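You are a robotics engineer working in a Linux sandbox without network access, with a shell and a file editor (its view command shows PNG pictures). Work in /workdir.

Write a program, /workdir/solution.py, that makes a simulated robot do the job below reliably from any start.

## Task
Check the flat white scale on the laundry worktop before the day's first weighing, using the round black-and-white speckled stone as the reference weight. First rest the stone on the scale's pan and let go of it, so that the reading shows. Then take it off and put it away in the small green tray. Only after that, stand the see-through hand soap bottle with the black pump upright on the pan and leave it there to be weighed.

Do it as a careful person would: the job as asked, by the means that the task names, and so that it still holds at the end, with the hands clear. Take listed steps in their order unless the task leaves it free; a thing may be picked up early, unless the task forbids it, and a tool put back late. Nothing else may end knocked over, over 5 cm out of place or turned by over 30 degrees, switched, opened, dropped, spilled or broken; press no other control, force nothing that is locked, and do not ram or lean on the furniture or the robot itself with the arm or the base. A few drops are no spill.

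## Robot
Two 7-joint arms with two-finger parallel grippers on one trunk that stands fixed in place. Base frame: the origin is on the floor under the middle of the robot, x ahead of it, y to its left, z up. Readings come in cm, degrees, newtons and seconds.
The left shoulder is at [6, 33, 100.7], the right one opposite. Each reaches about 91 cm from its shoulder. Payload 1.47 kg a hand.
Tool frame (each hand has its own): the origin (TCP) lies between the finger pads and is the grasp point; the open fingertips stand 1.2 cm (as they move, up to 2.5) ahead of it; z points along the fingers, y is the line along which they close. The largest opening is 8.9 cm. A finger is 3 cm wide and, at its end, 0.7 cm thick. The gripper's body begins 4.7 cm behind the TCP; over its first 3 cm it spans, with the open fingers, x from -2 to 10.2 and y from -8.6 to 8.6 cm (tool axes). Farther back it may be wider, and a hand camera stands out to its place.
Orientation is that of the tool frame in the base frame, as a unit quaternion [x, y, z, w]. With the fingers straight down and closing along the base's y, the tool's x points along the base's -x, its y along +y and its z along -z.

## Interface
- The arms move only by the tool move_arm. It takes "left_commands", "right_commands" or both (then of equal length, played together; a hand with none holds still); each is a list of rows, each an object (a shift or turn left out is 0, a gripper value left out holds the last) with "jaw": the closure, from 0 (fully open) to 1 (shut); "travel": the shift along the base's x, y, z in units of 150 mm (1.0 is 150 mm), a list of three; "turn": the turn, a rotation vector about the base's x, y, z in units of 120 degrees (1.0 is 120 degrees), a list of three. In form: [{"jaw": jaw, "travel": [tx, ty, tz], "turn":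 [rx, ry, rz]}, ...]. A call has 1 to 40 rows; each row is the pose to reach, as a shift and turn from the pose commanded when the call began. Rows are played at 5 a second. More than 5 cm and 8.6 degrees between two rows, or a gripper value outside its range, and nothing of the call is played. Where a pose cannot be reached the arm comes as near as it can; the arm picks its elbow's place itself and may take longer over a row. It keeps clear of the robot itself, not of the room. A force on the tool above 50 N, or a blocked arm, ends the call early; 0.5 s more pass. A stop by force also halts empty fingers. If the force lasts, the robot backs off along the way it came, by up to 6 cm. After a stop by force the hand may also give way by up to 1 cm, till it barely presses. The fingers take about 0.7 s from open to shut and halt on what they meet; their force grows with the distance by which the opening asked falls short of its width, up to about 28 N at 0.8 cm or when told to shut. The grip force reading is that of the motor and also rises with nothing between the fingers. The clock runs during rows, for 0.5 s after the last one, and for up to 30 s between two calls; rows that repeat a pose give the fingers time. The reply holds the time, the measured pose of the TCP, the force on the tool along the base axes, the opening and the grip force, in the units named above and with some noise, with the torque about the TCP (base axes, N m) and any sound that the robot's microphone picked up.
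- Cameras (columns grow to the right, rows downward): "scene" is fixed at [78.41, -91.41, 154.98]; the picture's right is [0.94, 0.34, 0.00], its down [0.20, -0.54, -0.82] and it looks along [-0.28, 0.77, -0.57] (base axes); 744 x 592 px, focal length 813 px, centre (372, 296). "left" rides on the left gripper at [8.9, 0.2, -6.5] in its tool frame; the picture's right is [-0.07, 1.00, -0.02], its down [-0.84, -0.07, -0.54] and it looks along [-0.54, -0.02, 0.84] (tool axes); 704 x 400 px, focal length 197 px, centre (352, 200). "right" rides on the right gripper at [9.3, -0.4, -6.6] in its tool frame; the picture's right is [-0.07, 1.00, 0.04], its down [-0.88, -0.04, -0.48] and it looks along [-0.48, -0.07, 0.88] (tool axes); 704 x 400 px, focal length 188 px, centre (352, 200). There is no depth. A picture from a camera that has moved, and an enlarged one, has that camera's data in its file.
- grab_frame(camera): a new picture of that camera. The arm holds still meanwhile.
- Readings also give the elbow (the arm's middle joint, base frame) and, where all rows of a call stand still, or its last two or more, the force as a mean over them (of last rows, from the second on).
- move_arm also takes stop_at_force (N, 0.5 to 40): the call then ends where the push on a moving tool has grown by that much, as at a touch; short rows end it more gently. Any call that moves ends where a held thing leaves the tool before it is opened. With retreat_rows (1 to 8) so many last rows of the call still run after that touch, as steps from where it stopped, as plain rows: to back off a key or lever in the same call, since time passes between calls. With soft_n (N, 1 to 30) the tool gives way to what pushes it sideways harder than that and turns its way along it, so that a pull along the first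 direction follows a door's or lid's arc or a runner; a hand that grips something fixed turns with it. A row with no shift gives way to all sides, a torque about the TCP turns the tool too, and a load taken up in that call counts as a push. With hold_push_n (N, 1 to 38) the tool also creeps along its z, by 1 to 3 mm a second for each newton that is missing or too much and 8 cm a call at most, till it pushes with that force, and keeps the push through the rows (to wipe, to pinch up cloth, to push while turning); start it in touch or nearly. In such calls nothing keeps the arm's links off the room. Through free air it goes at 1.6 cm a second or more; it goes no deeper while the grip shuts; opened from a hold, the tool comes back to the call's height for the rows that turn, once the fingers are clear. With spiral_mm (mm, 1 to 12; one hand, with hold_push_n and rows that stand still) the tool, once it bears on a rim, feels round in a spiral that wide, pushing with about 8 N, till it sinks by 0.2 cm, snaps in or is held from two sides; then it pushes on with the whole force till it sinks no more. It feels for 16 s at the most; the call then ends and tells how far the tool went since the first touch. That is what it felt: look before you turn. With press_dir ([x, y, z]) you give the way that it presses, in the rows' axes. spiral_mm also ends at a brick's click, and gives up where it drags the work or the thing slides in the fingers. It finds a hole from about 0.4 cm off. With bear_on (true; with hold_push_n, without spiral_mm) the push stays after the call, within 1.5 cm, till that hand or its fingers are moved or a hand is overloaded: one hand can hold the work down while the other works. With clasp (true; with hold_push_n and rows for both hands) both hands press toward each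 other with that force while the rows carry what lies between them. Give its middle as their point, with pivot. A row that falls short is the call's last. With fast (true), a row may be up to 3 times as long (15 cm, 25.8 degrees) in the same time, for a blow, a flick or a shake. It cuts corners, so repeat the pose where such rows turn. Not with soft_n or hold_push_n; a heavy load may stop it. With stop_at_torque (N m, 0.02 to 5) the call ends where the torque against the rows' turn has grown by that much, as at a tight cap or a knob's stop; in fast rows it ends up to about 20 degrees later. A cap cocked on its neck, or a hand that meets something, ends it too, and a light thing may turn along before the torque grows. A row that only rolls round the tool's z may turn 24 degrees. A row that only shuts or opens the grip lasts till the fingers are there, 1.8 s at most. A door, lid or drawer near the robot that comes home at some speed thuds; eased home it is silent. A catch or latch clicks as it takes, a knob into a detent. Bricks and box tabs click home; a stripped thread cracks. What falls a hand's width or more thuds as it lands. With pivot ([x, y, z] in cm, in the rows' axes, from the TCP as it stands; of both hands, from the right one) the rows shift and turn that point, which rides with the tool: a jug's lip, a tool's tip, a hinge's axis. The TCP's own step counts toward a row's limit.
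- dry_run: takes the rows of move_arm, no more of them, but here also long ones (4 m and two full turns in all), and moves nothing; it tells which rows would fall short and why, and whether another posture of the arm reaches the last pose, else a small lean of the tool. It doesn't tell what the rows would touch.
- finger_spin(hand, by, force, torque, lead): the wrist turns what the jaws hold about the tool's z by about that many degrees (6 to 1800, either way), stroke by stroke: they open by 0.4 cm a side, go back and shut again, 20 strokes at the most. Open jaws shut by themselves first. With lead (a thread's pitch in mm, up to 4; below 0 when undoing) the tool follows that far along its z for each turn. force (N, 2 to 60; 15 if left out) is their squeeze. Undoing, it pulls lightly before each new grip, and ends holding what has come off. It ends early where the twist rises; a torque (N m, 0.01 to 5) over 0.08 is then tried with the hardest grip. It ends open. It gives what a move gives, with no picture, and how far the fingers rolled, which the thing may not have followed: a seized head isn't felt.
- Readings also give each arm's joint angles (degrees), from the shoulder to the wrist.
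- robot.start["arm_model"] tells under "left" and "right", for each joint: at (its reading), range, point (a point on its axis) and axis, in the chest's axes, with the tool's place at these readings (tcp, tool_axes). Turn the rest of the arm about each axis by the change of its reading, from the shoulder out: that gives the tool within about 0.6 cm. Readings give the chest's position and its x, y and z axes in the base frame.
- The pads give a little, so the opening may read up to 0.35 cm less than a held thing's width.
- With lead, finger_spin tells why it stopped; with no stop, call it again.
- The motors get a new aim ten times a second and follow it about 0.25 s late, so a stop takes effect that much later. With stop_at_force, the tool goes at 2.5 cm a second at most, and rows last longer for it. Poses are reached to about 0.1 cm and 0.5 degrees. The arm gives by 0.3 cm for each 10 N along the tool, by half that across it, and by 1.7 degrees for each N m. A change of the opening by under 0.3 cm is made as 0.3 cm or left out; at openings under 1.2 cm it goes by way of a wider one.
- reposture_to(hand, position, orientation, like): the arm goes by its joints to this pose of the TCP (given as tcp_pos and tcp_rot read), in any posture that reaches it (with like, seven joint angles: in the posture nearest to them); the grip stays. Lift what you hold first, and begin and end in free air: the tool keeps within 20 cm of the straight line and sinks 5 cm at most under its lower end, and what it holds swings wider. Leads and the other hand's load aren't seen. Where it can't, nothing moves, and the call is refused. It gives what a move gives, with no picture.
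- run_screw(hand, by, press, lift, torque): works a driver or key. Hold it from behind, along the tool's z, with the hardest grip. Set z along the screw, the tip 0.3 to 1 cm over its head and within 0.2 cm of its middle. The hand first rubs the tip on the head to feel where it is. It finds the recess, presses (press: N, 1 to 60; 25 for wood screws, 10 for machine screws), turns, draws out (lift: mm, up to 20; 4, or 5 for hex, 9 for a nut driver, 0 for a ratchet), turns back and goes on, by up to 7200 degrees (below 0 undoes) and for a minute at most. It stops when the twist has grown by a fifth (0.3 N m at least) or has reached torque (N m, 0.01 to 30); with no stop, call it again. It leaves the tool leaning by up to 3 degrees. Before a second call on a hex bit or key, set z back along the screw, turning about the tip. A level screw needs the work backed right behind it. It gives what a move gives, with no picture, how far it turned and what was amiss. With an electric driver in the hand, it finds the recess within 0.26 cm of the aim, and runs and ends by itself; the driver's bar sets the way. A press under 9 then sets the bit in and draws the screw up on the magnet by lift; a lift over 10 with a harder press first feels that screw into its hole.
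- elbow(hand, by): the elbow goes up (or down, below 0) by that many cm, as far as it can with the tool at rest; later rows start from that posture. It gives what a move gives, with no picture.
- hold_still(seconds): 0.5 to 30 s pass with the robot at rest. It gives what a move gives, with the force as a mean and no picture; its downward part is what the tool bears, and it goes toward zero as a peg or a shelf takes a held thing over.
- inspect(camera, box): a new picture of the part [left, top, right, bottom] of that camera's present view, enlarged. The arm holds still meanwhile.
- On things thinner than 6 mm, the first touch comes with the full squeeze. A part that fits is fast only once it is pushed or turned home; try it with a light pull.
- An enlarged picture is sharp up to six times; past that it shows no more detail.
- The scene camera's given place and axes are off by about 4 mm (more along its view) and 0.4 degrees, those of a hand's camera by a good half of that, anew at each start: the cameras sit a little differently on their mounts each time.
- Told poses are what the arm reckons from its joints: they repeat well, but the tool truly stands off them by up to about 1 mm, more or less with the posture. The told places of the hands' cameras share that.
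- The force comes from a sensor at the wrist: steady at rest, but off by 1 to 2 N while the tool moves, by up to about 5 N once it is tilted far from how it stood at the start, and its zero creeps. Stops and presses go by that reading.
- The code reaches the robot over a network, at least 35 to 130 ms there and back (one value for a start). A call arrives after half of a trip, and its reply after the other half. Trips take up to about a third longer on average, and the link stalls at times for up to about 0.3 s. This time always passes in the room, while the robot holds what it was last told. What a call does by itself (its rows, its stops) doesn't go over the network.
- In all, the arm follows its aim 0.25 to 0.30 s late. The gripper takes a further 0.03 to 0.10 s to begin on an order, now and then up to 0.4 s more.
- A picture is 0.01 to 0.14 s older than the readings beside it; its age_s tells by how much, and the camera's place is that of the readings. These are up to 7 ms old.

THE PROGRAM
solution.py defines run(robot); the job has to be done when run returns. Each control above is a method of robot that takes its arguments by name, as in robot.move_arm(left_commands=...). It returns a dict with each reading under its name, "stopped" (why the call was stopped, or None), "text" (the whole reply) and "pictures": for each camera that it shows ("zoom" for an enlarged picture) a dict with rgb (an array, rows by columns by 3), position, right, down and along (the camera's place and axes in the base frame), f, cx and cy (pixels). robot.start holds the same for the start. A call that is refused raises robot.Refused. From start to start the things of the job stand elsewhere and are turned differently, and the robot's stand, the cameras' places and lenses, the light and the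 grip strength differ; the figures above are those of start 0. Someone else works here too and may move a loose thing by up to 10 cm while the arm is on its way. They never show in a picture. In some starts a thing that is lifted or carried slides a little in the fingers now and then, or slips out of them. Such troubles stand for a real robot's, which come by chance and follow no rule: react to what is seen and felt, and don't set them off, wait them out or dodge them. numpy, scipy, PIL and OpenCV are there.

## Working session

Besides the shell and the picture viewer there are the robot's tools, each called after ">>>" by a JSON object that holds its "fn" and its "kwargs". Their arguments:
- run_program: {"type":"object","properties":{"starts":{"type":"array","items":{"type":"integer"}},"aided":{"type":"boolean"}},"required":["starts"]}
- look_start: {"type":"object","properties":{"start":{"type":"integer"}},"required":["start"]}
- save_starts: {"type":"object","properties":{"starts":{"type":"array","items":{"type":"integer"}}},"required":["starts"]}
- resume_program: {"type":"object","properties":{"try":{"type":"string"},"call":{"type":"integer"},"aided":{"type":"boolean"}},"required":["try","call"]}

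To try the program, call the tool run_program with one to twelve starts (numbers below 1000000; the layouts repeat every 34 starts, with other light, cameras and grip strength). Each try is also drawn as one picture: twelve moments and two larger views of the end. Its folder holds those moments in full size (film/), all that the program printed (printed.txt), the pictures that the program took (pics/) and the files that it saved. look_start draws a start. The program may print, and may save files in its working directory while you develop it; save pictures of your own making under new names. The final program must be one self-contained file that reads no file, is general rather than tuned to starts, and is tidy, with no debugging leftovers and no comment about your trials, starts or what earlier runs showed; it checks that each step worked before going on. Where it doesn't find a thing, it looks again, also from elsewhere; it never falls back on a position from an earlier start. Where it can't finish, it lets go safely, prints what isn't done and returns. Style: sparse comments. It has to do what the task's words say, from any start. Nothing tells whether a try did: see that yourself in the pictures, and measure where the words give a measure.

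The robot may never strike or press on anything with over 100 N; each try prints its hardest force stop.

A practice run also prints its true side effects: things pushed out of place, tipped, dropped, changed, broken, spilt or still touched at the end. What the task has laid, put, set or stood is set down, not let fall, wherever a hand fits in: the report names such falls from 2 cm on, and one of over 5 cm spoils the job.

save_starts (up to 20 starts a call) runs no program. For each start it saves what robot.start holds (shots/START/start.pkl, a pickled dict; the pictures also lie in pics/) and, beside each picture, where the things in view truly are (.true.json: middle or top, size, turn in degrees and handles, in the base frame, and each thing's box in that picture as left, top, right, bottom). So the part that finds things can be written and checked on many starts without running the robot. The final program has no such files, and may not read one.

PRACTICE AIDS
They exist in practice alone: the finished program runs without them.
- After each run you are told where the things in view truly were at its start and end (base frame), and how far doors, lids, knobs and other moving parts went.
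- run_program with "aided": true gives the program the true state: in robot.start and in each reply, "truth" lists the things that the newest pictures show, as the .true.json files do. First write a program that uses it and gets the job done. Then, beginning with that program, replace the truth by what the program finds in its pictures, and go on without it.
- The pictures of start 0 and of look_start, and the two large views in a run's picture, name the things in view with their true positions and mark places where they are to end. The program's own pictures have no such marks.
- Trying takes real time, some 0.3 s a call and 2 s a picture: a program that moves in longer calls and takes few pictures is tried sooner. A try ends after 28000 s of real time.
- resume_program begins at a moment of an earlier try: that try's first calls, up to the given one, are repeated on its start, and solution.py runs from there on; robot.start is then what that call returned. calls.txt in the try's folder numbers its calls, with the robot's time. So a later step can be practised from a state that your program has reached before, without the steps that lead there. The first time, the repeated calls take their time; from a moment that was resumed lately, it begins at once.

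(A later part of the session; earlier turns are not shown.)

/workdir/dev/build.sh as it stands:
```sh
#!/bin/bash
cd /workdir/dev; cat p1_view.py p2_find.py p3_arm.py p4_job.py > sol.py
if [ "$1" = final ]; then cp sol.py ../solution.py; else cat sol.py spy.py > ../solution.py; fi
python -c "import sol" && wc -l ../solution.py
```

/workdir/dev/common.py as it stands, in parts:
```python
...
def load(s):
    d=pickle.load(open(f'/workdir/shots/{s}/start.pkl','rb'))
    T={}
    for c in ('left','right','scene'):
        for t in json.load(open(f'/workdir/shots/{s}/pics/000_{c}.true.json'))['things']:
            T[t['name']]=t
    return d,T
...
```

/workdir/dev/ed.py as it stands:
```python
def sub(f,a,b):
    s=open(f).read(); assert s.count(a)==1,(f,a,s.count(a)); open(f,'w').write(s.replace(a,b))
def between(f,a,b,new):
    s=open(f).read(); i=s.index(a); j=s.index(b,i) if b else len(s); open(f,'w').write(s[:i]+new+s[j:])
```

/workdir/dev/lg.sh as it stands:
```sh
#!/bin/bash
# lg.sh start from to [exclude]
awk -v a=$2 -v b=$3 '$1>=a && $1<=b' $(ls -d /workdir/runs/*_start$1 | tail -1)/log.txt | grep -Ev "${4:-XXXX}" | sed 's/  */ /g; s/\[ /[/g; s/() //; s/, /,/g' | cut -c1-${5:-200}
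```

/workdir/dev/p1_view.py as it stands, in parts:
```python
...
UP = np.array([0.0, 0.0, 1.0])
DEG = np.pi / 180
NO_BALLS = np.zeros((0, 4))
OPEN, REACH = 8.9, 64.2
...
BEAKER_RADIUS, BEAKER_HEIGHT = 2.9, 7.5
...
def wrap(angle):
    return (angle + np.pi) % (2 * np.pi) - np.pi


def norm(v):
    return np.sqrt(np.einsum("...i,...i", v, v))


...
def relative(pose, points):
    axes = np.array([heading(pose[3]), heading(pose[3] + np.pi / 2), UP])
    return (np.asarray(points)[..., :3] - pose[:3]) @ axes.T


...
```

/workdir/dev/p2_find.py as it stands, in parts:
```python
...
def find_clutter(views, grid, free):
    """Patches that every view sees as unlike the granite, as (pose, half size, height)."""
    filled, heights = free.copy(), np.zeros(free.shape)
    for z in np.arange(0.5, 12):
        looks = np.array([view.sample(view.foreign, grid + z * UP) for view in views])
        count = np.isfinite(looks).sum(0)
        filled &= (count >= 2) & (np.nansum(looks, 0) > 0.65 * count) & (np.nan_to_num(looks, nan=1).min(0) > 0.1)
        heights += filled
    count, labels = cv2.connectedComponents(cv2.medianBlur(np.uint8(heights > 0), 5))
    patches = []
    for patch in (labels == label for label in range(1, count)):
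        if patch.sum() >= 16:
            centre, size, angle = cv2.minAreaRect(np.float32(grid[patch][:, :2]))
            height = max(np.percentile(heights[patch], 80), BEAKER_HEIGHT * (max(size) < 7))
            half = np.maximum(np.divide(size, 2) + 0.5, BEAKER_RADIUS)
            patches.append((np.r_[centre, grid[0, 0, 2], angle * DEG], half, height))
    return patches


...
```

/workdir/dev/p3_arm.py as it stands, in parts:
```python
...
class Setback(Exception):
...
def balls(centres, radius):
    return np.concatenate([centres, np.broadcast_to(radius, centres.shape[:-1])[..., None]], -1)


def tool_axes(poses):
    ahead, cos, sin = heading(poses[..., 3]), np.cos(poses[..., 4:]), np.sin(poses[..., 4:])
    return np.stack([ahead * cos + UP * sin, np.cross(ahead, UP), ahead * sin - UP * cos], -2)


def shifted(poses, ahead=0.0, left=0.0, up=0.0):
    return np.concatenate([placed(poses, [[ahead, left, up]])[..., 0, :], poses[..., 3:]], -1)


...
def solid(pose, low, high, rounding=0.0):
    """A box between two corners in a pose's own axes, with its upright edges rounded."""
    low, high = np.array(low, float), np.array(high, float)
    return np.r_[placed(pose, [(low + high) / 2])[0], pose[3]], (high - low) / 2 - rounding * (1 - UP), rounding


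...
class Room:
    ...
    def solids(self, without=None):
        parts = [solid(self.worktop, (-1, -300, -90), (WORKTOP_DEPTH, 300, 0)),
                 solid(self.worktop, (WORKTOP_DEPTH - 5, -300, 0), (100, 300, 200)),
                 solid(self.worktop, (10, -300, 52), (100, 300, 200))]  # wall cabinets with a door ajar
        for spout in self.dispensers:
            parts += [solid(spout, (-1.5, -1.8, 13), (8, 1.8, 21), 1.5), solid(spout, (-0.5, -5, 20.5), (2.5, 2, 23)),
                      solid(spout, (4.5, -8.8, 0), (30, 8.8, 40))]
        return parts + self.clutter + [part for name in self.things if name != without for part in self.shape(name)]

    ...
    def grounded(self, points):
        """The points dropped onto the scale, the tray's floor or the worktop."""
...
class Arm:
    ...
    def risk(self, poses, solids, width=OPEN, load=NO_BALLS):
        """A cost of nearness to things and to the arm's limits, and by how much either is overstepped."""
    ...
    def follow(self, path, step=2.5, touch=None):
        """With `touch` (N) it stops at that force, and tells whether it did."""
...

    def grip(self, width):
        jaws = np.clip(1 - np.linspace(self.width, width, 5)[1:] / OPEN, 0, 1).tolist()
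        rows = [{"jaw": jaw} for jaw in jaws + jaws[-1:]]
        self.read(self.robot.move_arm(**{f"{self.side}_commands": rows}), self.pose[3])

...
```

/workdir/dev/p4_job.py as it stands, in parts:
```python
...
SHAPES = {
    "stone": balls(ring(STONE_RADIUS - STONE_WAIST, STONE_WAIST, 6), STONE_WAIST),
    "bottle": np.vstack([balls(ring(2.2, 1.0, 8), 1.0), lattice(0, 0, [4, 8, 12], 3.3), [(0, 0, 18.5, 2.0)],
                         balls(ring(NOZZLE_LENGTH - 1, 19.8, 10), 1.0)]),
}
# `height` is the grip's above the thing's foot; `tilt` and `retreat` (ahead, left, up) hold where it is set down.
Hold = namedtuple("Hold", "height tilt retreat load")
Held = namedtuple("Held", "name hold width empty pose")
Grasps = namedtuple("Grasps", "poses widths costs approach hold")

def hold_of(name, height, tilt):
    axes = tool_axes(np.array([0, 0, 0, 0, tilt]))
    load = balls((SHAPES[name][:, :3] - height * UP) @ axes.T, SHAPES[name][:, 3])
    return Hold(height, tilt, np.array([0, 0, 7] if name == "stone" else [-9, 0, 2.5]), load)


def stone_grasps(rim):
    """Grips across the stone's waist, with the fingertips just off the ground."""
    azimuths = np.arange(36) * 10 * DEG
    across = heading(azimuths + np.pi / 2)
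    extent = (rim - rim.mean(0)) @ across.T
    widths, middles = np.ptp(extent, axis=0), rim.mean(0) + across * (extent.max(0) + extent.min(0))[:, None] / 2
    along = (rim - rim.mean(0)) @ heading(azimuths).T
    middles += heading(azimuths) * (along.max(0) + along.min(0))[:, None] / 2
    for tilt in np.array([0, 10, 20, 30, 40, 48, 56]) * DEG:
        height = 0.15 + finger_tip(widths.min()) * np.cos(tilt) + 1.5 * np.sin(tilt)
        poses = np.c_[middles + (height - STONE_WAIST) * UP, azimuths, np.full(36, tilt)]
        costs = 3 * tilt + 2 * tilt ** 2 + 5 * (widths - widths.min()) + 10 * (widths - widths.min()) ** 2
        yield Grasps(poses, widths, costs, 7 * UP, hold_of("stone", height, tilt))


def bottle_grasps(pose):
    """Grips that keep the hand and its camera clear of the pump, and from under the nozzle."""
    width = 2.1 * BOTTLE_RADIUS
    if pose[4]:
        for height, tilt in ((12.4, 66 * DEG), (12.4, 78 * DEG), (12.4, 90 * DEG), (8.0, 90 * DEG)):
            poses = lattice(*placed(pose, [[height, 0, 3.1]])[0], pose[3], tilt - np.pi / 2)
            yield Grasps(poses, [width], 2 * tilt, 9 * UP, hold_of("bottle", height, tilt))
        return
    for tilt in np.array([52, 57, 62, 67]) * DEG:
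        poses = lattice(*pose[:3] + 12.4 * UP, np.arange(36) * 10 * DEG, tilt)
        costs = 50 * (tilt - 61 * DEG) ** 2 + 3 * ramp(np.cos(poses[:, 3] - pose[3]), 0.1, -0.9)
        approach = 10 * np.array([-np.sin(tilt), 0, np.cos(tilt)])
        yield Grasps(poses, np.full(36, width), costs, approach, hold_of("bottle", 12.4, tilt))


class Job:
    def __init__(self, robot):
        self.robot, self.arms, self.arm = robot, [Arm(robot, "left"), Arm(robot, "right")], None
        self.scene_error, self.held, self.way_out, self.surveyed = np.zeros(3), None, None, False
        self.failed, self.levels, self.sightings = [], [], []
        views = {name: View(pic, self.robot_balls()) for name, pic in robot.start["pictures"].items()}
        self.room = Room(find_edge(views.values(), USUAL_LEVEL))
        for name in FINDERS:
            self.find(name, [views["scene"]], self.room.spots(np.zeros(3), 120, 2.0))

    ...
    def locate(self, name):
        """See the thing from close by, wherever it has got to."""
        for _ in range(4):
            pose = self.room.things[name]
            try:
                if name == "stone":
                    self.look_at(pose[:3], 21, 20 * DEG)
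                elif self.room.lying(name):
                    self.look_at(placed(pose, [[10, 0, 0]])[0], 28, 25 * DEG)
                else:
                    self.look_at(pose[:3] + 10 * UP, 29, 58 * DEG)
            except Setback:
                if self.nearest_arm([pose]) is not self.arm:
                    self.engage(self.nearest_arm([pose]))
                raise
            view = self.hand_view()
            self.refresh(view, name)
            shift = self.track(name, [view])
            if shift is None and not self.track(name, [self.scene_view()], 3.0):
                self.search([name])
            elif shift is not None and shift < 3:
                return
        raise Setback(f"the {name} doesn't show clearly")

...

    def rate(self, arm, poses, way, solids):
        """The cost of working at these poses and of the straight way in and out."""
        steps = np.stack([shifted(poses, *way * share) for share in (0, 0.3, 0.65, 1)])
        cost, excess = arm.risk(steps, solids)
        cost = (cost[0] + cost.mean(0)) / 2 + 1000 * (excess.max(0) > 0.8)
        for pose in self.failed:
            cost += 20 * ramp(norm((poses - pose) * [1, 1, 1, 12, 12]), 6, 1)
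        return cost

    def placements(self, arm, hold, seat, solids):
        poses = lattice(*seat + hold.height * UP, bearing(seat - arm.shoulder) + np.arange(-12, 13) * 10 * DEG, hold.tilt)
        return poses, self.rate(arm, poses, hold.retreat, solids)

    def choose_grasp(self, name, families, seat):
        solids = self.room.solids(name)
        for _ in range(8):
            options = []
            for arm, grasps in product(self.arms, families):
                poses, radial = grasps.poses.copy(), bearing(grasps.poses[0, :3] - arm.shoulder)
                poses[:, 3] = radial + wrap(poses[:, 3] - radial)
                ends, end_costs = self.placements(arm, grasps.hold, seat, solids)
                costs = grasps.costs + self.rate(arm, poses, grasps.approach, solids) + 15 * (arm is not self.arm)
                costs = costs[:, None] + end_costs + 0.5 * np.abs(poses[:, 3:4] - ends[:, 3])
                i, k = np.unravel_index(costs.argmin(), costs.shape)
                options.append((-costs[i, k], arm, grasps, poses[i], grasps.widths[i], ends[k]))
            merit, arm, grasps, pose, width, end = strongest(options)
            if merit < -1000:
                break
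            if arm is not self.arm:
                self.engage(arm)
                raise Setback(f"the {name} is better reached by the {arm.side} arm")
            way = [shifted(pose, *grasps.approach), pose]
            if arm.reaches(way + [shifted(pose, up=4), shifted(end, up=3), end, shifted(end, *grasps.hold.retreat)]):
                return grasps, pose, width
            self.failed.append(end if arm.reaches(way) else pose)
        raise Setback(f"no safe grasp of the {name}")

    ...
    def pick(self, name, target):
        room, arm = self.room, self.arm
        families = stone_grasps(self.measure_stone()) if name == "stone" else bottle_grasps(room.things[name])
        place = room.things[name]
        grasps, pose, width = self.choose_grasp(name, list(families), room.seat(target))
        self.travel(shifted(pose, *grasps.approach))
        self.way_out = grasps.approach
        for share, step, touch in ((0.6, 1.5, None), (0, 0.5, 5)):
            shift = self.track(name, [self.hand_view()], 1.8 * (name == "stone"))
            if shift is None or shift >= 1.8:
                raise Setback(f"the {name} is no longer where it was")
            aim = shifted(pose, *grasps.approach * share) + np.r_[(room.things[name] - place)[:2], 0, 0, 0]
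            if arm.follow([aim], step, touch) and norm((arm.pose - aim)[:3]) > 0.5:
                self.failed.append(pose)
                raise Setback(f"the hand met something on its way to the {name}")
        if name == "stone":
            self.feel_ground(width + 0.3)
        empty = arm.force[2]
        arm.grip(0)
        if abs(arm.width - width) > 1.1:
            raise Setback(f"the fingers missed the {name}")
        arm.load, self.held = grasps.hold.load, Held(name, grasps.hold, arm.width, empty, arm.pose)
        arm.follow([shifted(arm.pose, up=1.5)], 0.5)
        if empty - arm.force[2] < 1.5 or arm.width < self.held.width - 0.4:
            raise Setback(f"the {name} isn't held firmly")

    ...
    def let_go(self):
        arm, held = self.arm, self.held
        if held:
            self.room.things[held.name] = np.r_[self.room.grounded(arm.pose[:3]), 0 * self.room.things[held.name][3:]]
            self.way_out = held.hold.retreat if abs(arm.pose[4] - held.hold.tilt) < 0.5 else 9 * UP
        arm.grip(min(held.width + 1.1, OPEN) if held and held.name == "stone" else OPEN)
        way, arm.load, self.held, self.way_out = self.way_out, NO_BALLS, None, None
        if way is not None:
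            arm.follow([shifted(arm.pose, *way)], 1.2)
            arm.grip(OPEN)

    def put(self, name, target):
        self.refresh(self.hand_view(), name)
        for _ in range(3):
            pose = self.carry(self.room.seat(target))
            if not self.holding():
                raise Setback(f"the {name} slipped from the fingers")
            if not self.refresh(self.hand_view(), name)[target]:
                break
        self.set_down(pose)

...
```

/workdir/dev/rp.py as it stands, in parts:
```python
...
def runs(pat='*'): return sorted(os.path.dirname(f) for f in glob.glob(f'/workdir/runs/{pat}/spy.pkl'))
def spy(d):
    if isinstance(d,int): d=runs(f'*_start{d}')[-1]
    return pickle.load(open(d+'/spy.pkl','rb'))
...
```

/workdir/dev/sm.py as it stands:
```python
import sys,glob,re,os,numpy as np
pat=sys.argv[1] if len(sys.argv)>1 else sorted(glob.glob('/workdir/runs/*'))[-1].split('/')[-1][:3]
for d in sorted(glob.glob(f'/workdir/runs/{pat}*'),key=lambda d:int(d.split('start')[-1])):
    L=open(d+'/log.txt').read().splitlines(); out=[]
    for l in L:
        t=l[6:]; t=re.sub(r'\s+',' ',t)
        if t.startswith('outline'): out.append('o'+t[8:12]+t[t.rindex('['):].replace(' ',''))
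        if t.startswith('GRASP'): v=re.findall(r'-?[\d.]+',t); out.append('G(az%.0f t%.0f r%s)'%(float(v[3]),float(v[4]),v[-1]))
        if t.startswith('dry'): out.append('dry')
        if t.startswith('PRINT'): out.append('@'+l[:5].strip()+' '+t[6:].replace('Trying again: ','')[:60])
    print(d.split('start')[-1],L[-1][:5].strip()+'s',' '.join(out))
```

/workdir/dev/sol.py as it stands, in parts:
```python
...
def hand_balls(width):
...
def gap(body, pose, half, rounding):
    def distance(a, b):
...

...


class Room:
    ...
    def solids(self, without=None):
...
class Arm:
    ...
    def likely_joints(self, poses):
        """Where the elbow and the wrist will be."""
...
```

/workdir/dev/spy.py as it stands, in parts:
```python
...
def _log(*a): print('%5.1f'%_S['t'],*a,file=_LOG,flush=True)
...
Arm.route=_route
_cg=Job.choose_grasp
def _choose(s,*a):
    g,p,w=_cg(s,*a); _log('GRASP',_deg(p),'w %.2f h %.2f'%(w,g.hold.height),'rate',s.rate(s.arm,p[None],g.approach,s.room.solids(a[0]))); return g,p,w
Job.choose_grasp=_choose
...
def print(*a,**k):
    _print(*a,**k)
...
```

View /workdir/dev/a.png

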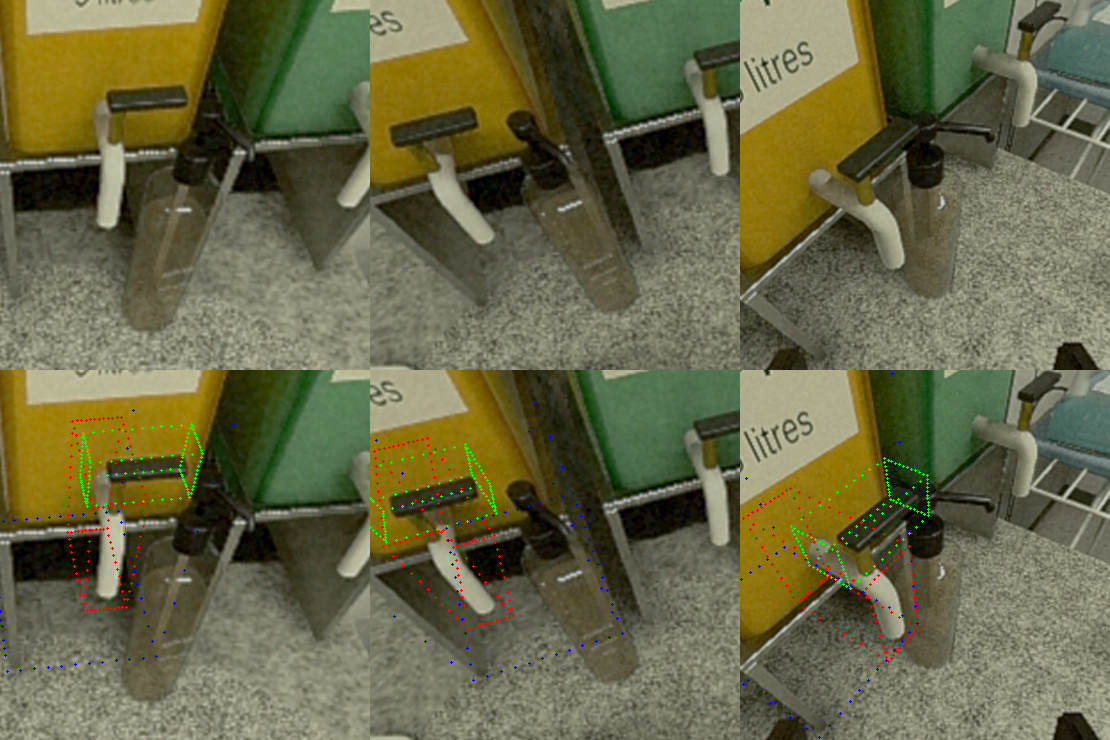

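```bash
cd /workdir/dev; cat > t_g.py <<'E'
from rp import *
class R: pass
def job_of(s,o=None):
    o=o or spy(s); r=R(); r.start=pickle.load(open(f'/workdir/shots/{s%34}/start.pkl','rb')); j=Job.__new__(Job); j.arms=[Arm(r,'left'),Arm(r,'right')]; j.failed=[]
    j.room=Room(o['room']['worktop']); vars(j.room).update(o['room']); return j
if __name__=='__main__':
    j=job_of(21); arm=j.arms[1]; room=j.room; S=room.solids('bottle')
    for g in bottle_grasps(room.things['bottle']):
        P=g.poses.copy(); P[:,3]=wrap(P[:,3]); c=j.rate(arm,P,g.approach,S); i=c.argmin(); p=P[i]
        body=arm.body(p,arm.likely_joints(p),OPEN,NO_BALLS); G=np.array([gap(body[:,None],*s) for s in S]); H=np.vstack([np.zeros((8,4)),hand_balls(OPEN)])
        print(np.degrees(p[3:]),round(c[i],1),[(int(a),H[b].round(1).tolist(),round(float(G[a,b]),1)) for a,b in zip(*np.where(G<0.0))])
E
python t_g.py; python - <<'E'
from rp import *
# where bottles stand relative to taps, all saved starts
import collections
rows=[]
for d in runs('02*'):
    o=spy(d); W=o['room']['worktop']; s=int(d.split('start')[-1])
    for t in o['truth']:
        if 'tap' in t['name'] and 'pivot' in t and o['room']['dispensers']:
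            e=min((relative(np.r_[t['pivot'],W[3]],p) for p in o['room']['dispensers']),key=lambda e:norm(e[:2])); rows.append(e)
rows=np.array(rows); ok=norm(rows[:,:2])<5; print(len(rows),ok.sum(),np.percentile(rows[ok],[0,10,50,90,100],axis=0).T)
E
```

```text
[-30.  52.] 1071.3 [(6, [1.1, -4.8, 0.8, 0.4], -0.2), (6, [0.8, -5.0, -0.2, 0.8], -0.7), (6, [0.8, -5.0, -1.7, 0.8], -0.0), (10, [0.0, 0.0, 0.0, 0.0], -2.2), (10, [0.0, 0.0, 0.0, 0.0], -2.9)]
[-30.  57.] 1066.1 [(6, [1.1, -4.8, 0.8, 0.4], -0.3), (6, [0.8, -5.0, -0.2, 0.8], -0.7), (10, [0.0, 0.0, 0.0, 0.0], -2.0), (10, [0.0, 0.0, 0.0, 0.0], -0.9), (10, [0.0, 0.0, 0.0, 0.0], -2.7)]
[-30.  62.] 1059.4 [(6, [1.1, -4.8, 0.8, 0.4], -0.3), (6, [0.8, -5.0, -0.2, 0.8], -0.6), (10, [0.0, 0.0, 0.0, 0.0], -1.4), (10, [0.0, 0.0, 0.0, 0.0], -1.9), (10, [0.0, 0.0, 0.0, 0.0], -2.5)]
[-30.  67.] 1062.0 [(6, [1.1, -4.8, 0.8, 0.4], -0.3), (6, [0.8, -5.0, -0.2, 0.8], -0.6), (10, [0.0, 0.0, 0.0, 0.0], -0.9), (10, [0.0, 0.0, 0.0, 0.0], -2.8), (10, [0.0, 0.0, 0.0, 0.0], -2.3)]
44 39 [[ -1.8  -1.2  -0.4  -0.2  -0. ]
 [ -0.7  -0.6  -0.2   0.4   0.5]
 [-19.5 -19.4 -19.2 -19.2 -19.1]]
```

```bash
cd /workdir/dev; cat > /tmp/e.py <<'E'
from ed import *
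sub('p2_find.py','''            height = max(np.percentile(heights[patch], 80), BEAKER_HEIGHT * (max(size) < 7))
''','''            height = np.percentile(heights[patch], 80)
            if max(size) < 8:
                height = np.clip(height, BEAKER_HEIGHT, BEAKER_HEIGHT + 1)
''')
sub('p3_arm.py','solid(spout, (-1.5, -1.8, 13), (8, 1.8, 21), 1.5), solid(spout, (-0.5, -5, 20.5), (2.5, 2, 23))','solid(spout, (-1.5, -1.5, 13), (8, 1.5, 21), 1.5), solid(spout, (-0.5, -4.5, 20.5), (2.5, 2, 23))')
E
PYTHONPATH=. python /tmp/e.py; ./build.sh; cat t_cl.py | head -20; sed -i 's/arm=j.arms\[1\]; room=j.room;/arm=j.arms[1]; room=j.room; from t_cl import clutter_case; o=spy(21); room.clutter=clutter_case(o,survey_ids(o)[1])[1].clutter; print([(relative(room.dispensers[1],c[0]),c[1]) for c in room.clutter[:3]]);/' t_g.py; python t_g.py
```

```text
1167 ../solution.py
from rp import *
import sol
def clutter_case(o,ids):
    V=[view(o,i) for i in ids]; room=Room(o['room']['worktop']); T=o['L'][ids[-1]]['T']
    for f in o['F']:
        if f[1]==ids and f[0] not in room.things: room.things[f[0]]=np.r_[f[5],0][:5 if f[0]=='bottle' else 4]
    j=Job.__new__(Job); j.room=room; j.sightings=[]; L=[relative(room.worktop,p)[1] for p in room.things.values()]; lat=(min(L)+max(L))/2
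    j.map_obstacles(V,lat); return V,room,lat
if __name__=='__main__':
  for d in sum([runs(p+'*') for p in sys.argv[1:]],[]):
    o=spy(d); out=[]
    for ids in survey_ids(o)[:2]:
        V,room,lat=clutter_case(o,ids); b=room.things['bottle']; used=set(); txt=''
        for t in o['truth']:
            if t['name'] not in('refill beaker','check stamp','ink pad'): continue
            c=np.array(t['centre']); k=min(range(len(room.clutter)),key=lambda k:norm(room.clutter[k][0][:2]-c[:2]),default=None); p=room.clutter[k] if k is not None else None
            ok=p is not None and norm(p[0][:2]-c[:2])<4
            if ok: used.add(k)
            if t['name']=='refill beaker' and min(norm(c[:2]-b[:2]),norm(c[:2]-room.things['scale'][:2]))<26:
                txt+=' B(d%.0f '%norm(c[:2]-b[:2])+('e%.1f r%.1f/%.1f h%.0f)'%(norm(p[0][:2]-c[:2]),*(p[1][:2]+p[2]),p[0][2]+p[1][2]-room.worktop[2]) if ok else 'MISS)')
[(array([-20.3, -21.4,   2. ]), array([2.7, 1.4, 7. ])), (array([-20.1,   0.1,   2.2]), array([1.4, 1.4, 7.2])), (array([ 9.4, -8.9,  2.2]), array([1.8, 2. , 7.2]))]
[-40.  52.] 19.5 [(6, [0.8, -5.0, -0.2, 0.8], -0.5), (6, [0.8, -5.0, -1.7, 0.8], -0.3), (6, [0.0, -5.4, -3.3, 1.6], -0.4)]
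[-40.  57.] 17.6 [(6, [1.1, -4.8, 0.8, 0.4], -0.0), (6, [0.8, -5.0, -0.2, 0.8], -0.5), (6, [0.8, -5.0, -1.7, 0.8], -0.3), (6, [0.0, -5.4, -3.3, 1.6], -0.2)]
[-40.  62.] 16.8 [(6, [1.1, -4.8, 0.8, 0.4], -0.0), (6, [0.8, -5.0, -0.2, 0.8], -0.5), (6, [0.8, -5.0, -1.7, 0.8], -0.3), (6, [0.0, -5.4, -3.3, 1.6], -0.1)]
[-30.  67.] 15.8 [(6, [1.1, -4.8, 0.8, 0.4], -0.0), (6, [0.8, -5.0, -0.2, 0.8], -0.3)]
```

```bash
cd /workdir/dev; cat > /tmp/e.py <<'E'
from ed import *
f='p4_job.py'
sub(f,'"height tilt retreat load"','"height tilt opening retreat load"')
between(f,'def hold_of(','def stone_grasps','''def hold_of(name, height, tilt, opening=OPEN):
    axes = tool_axes(np.array([0, 0, 0, 0, tilt]))
    load = balls((SHAPES[name][:, :3] - height * UP) @ axes.T, SHAPES[name][:, 3])
    return Hold(height, tilt, opening, np.array([0, 0, 7] if name == "stone" else [-9, 0, 2.5]), load)


''')
sub(f,'    for tilt in np.array([52, 57, 62, 67]) * DEG:','    for tilt, opening in product(np.array([52, 57, 62, 67]) * DEG, (OPEN, 7.7)):')
sub(f,'''yield Grasps(poses, np.full(36, width), costs, approach, hold_of("bottle", 12.4, tilt))''','''hold = hold_of("bottle", 12.4, tilt, opening)
        yield Grasps(poses, np.full(36, width), costs + 2 * (OPEN - opening), approach, hold)''')
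between(f,'    def rate(','        for pose in self.failed','''    def rate(self, arm, poses, way, opening, solids):
        """The cost of working at these poses and of the straight way in and out."""
        steps = np.stack([shifted(poses, *way * share) for share in (0, 0.3, 0.65, 1)])
        cost, excess = arm.risk(steps, solids, opening)
        cost = (cost[0] + cost.mean(0)) / 2 + 1000 * (excess.max(0) > self.allowance)
''')
sub(f,'self.rate(arm, poses, hold.retreat, solids)','self.rate(arm, poses, hold.retreat, hold.opening, solids)')
sub(f,'''                costs = grasps.costs + self.rate(arm, poses, grasps.approach, solids) + 15 * (arm is not self.arm)
                costs = costs[:, None] + end_costs + 0.5 * np.abs(poses[:, 3:4] - ends[:, 3])
''','''                costs = grasps.costs + self.rate(arm, poses, grasps.approach, grasps.hold.opening, solids)
                costs = costs[:, None] + end_costs + 0.5 * np.abs(poses[:, 3:4] - ends[:, 3]) + 15 * (arm != self.arm)
''')
sub(f,'''        raise Setback(f"no safe grasp of the {name}")''','''        self.allowance, self.surveyed, self.failed = min(self.allowance + 0.6, 2.6), False, []
        raise Setback(f"no safe grasp of the {name}")''')
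sub(f,'self.failed, self.levels, self.sightings = [], [], []','self.failed, self.levels, self.sightings, self.allowance = [], [], [], 0.8')
between(f,'        self.way_out = grasps.approach','            shift = self.track','''        arm.grip(grasps.hold.opening)
        self.way_out = grasps.approach, grasps.hold.opening
        for share in (0.6, 0):
''')
sub(f,'if arm.follow([aim], step, touch) and','if arm.follow([aim], 0.5, 4) and')
sub(f,'arm.follow([shifted(arm.pose, up=1.5)], 0.5)','arm.follow([shifted(arm.pose, up=1.5)], 0.3, 7 + np.clip(arm.force[2] - empty, 0, 30))')
between(f,'        if held:\n            self.room.things[held.name]','    def put(','''        way, opening = self.way_out or (None, OPEN)
        if held:
            self.room.things[held.name] = np.r_[self.room.grounded(arm.pose[:3]), 0 * self.room.things[held.name][3:]]
            opening = min(held.width + 1.1, OPEN) if held.name == "stone" else opening
            way = held.hold.retreat if norm(arm.pose - held.pose) > 2 else way
        arm.grip(opening)
        arm.load, self.held, self.way_out = NO_BALLS, None, None
        if way is not None:
            arm.follow([shifted(arm.pose, *way)], 1.2)
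            arm.grip(OPEN)

''')
sub('p3_arm.py','''    def grip(self, width):
''','''    def grip(self, width):
        if abs(width - self.width) < 0.1:
            return
''')
sub('spy.py','g.approach,s.room','g.approach,g.hold.opening,s.room')
sub('spy.py',"'w %.2f h %.2f'%(w,g.hold.height)","'w %.2f h %.2f o %.1f'%(w,g.hold.height,g.hold.opening)")
sub('t_g.py','g.approach,S','g.approach,g.hold.opening,S'); sub('t_g.py','likely_joints(p),OPEN','likely_joints(p),g.hold.opening')
E
PYTHONPATH=. python /tmp/e.py; ./build.sh; python t_g.py | cut -c1-150; sed -n '/def let_go/,/def put/p' p4_job.py | head -3
```

```text
1174 ../solution.py
[(array([-20.3, -21.4,   2. ]), array([2.7, 1.4, 7. ])), (array([-20.1,   0.1,   2.2]), array([1.4, 1.4, 7.2])), (array([ 9.4, -8.9,  2.2]), array([1.
    def let_go(self):
        arm, held = self.arm, self.held
        way, opening = self.way_out or (None, OPEN)Traceback (most recent call last):
  File "/workdir/dev/t_g.py", line 9, in <module>
    P=g.poses.copy(); P[:,3]=wrap(P[:,3]); c=j.rate(arm,P,g.approach,g.hold.opening,S); i=c.argmin(); p=P[i]
                                             ~~~~~~^^^^^^^^^^^^^^^^^^^^^^^^^^^^^^^^^^^
  File "/workdir/dev/sol.py", line 939, in rate
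    cost = (cost[0] + cost.mean(0)) / 2 + 1000 * (excess.max(0) > self.allowance)
                                                                  ^^^^^^^^^^^^^^
AttributeError: 'Job' object has no attribute 'allowance'
```

```bash
cd /workdir/dev; cat > /tmp/e.py <<'E'
from ed import *
f='p4_job.py'
sub(f,'''            way = held.hold.retreat if norm(arm.pose - held.pose) > 2 else way
''','''            if norm(arm.pose - held.pose) < 2:
                way = way - (arm.pose - held.pose)[2] * UP
            elif abs(arm.pose[4] - held.hold.tilt) < 0.5:
                way = held.hold.retreat
''')
sub('t_g.py','j.failed=[]','j.failed=[]; j.allowance=.8')
E
PYTHONPATH=. python /tmp/e.py; ./build.sh; python t_g.py | cut -c1-150
```

```text
1177 ../solution.py
[(array([-20.3, -21.4,   2. ]), array([2.7, 1.4, 7. ])), (array([-20.1,   0.1,   2.2]), array([1.4, 1.4, 7.2])), (array([ 9.4, -8.9,  2.2]), array([1.
[-40.  52.] 19.5 [(6, [0.8, -5.0, -0.2, 0.8], -0.5), (6, [0.8, -5.0, -1.7, 0.8], -0.3), (6, [0.0, -5.4, -3.3, 1.6], -0.4)]
[-40.  52.] 15.5 [(6, [0.0, -5.4, -3.3, 1.6], -0.2)]
[-40.  57.] 17.6 [(6, [1.1, -4.8, 0.8, 0.4], -0.0), (6, [0.8, -5.0, -0.2, 0.8], -0.5), (6, [0.8, -5.0, -1.7, 0.8], -0.3), (6, [0.0, -5.4, -3.3, 1.6], 
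[-40.  57.] 12.5 [(6, [0.0, -5.4, -3.3, 1.6], -0.1)]
[-40.  62.] 16.8 [(6, [1.1, -4.8, 0.8, 0.4], -0.0), (6, [0.8, -5.0, -0.2, 0.8], -0.5), (6, [0.8, -5.0, -1.7, 0.8], -0.3), (6, [0.0, -5.4, -3.3, 1.6], 
[-40.  62.] 10.6 [(6, [0.0, -5.4, -3.3, 1.6], -0.1)]
[-30.  67.] 15.8 [(6, [1.1, -4.8, 0.8, 0.4], -0.0), (6, [0.8, -5.0, -0.2, 0.8], -0.3)]
[-40.  67.] 9.1 []
```

>>> {"fn": "run_program", "kwargs": {"starts": [21], "aided": true}}

```text
start 21: the program ran to its end; ended at 245 s after 182 calls; force stops 0; side effects: none; picture: runs/027_start21/film.png
truly, at the start (base frame, cm): massage stone middle [36.3, -53.2, 91.3], turned -27.0 degrees; bench scale pan top [29.1, -83.7, 90.8], turned -155.0 degrees; trinket tray middle [44.4, -72.2, 89.8], turned 30.0 degrees; hand soap bottle middle [11.4, -111.7, 98.2], turned -128.0 degrees; linen guest cloth middle [59.3, -44.2, 89.1], its own corners [[58.2, -61.7, 89.1], [76.2, -46.0, 89.1], [60.5, -27.6, 89.1], [42.5, -43.3, 89.2]], 100% lying open; bench scale tare button middle [19.8, -76.5, 90.9], slid to -0.0 (shut 0.0, open 0.2); bench scale middle [28.4, -82.0, 89.9], turned -155.0 degrees; laundry unit third top drawer middle [45.7, -65.9, 73.9], slid to 0.0 (shut 0.0, open 39.0)
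truly, at the end (base frame, cm): massage stone middle [44.3, -72.3, 91.7], turned -29.0 degrees; bench scale pan top [29.1, -83.7, 90.8], turned -155.0 degrees; trinket tray middle [44.4, -72.2, 89.8], turned 30.0 degrees; hand soap bottle middle [29.2, -83.8, 100.0], turned -124.0 degrees; hand soap pump middle [28.3, -83.5, 110.9], slid to -0.0 (shut 0.0, open 1.1); bench scale tare button middle [19.8, -76.5, 90.9], slid to -0.0 (shut 0.0, open 0.2); bench scale middle [28.4, -82.0, 89.9], turned -155.0 degrees; refill beaker middle [1.8, -91.2, 92.8], turned 42.0 degrees; shampoo canister tap middle [14.9, -107.7, 110.5], turned to 0.0 degrees (shut 0.0, open 90.0)
truly, parts that move: bench scale tare button slides from 0 (shut) to 2 (open) mm: -0 at the start, -0 to -0 on the way, -0 at the end; laundry unit third top drawer slides from 0 (shut) to 390 (open) mm: 0 at the start, 0 to 0 on the way, 0 at the end; press dial turns from 0 (shut) to 180 (open) degrees: 0 at the start, 0 to 0 on the way, 0 at the end; shampoo canister tap turns from 0 (shut) to 90 (open) degrees: 0 at the start, 0 to 0 on the way, 0 at the end; hand soap pump slides from 0 (shut) to 11 (open) mm: -0 at the start, -0 to -0 on the way, -0 at the end; shower gel canister tap turns from 0 (shut) to 90 (open) degrees: 0 at the start, 0 to 0 on the way, 0 at the end; laundry unit third third drawer slides from 0 (shut) to 390 (open) mm: 0 at the start, 0 to 0 on the way, 0 at the end
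Done.
```

```bash
cd /workdir/dev; python sm.py | cut -c1-500; ./lg.sh 21 180 300 'find (tray|scale|stone)' 150
```

```text
21 245.3s o0.81[-0.26,-0.05,0.1] G(az-50 t0 r2.) o0.85[-0.27,-0.13,0.1] G(az-60 t0 r2.4) G(az-40 t67 r8.7) @245.3 Done.
185.5 move r 9 [5.6 -95.4 110.9] F [-0.4,-2.2,-0.5] w 8.68 q [1 -38 -87 117 -54 12 14] 
186.6 find bottle [38] 0.50 [11.3 -111.6 89.2 296. 0. ] err [-0.15,0.13,0.18]
186.6 GRASP [11.3 -111.6 101.6 -40. 67. ] w 6.09 h 12.40 o 7.7 rate [8.7]
186.6 route [5.7 -95.4 110.9 -71.3 58.2] -> [4.2 -105.7 105.5 -40. 67. ]
190.0 move r 7 [4.3 -105.7 105.5] F [-0.6,-2.9,-0.4] w 8.68 q [28 -82 -83 83 -42 40 -45] 
191.8 move r 5 [4.2 -105.7 105.5] F [-0.4,-2.9,-0.6] w 7.68 q [28 -82 -83 83 -42 40 -45] 
192.8 find bottle [40] 0.49 [11.1 -111.5 89.2 16. 0. ] err [-0.28,0.16,0.18]
195.4 move r 8 [6.9 -108. 103.8] F [-0.4,-3.0,-0.6] w 7.68 q [34 -83 -85 78 -43 38 -45] 
196.4 find bottle [41] 0.39 [11.2 -111.6 89.2 48. 0. ] err [-0.17,0.13,0.18]
200.0 move r 13 [11.2 -111.6 101.6] F [-0.4,-2.9,-0.8] w 7.68 q [44 -84 -88 69 -43 36 -46] 
202.0 move r 5 [11.2 -111.6 101.6] F [-0.9,-2.7,-0.7] w 5.76 q [44 -84 -88 69 -43 36 -46] 
203.8 TRUE hand soap bottle [11.5,-111.7,99.7] -128.0 0 [90.5,108.9]
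203.8 move r 6 [11.3 -111.5 103.1] F [-0.6,-3.0,-4.2] w 5.76 q [44 -82 -87 68 -43 37 -45] 
204.8 route [11.3 -111.5 103.1 -40. 66.6] -> [29. -83.6 105.2 -35.6 67. ]
221.9 TRUE hand soap bottle [25.7,-85.3,101.5] -132.0 2 [92.3,110.8]
221.9 move r 40 [25.4 -85. 105. ] F [-0.7,-3.0,-4.0] w 5.72 q [15 -30 -99 133 -71 -21 24] 
224.0 TRUE hand soap bottle [29.3,-83.8,101.6] -124.0 1 [92.4,110.8]
224.0 move r 4 [29. -83.6 105.1] F [-0.3,-3.0,-3.9] w 5.72 q [17 -59 -88 131 -79 3 13] 
229.1 TRUE hand soap bottle [29.2,-83.8,100.0] -124.0 0 [90.8,109.1]
229.1 move r 13 [29. -83.6 103.5] F [-0.6,-3.0,-3.7] w 5.72 q [18 -57 -91 131 -81 1 15] stopped in row 9 (right hand): the force on the tool changed b
231.4 move r 5 [29. -83.7 103.5] F [-0.6,-2.9,-0.7] w 7.68 q [18 -57 -91 131 -81 1 16] 
233.6 move r 8 [21.6 -78.3 106. ] F [-0.4,-3.0,-0.6] w 7.68 q [-2 -74 -77 145 -67 17 -3] 
235.2 move r 5 [21.7 -78.4 106. ] F [-0.6,-3.1,-0.6] w 8.88 q [-2 -74 -77 145 -67 17 -3] 
235.2 route [21.7 -78.4 106. -35.5 66.9] -> [12.9 -77.6 112.7 -20.6 58. ]
237.4 move r 6 [13. -77.5 112.6] F [-0.3,-2.8,-0.8] w 8.88 q [0 -86 -60 126 -40 60 -30] 
238.4 find bottle [46] 0.74 [30.9 -84.5 89.2 336. 0. ] err [1.7,-0.68,-1.62]
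238.4 find bottle [46] 0.72 [29.1 -83.8 91. 160. 0. ] err [-0.1,-0.0,0.18]
238.4 route [12.8 -77.6 112.7 -20.7 57.8] -> [12. -69.5 110.2 -20.4 40. ]
241.7 move r 6 [12.1 -69.4 110.1] F [-0.2,-2.2,-0.8] w 8.88 q [-9 -81 -51 133 -37 74 -26] 
245.3 PRINT Done.
245.3 cpu 26.77781026
```

```bash
cd /workdir/dev; cat > /tmp/e.py <<'E'
from ed import *
sub('spy.py','_cg=Job.choose_grasp','''_rd=Arm.read
def _read(s,r,az):
    _rd(s,r,az)
    if _J and getattr(_J[0],'arm',None) is s:
        b=s.body(s.pose,s.joints,s.width,NO_BALLS)[:8]; G=np.array([gap(b[:,None],*p) for p in _J[0].room.solids()]); k=np.unravel_index(G.argmin(),G.shape)
        if G.min()<1: _log('GAP %.1f'%G.min(),int(k[0]),int(k[1]),'elbow off %.0f'%norm(s.joints[0]-s.likely_joints(s.pose)[0]))
Arm.read=_read
_cg=Job.choose_grasp''')
sub('sm.py',"        if t.startswith('dry')","        if t.startswith('GAP'): out.append('@'+l[:5].strip()+t)\n        if t.startswith('dry')")
sub('sm.py',"out.append('o'+t[8:12]+t[t.rindex('['):].replace(' ',''))","out.append('o'+t[8:12])")
E
PYTHONPATH=. python /tmp/e.py; ./build.sh
```

```text
1184 ../solution.py
```

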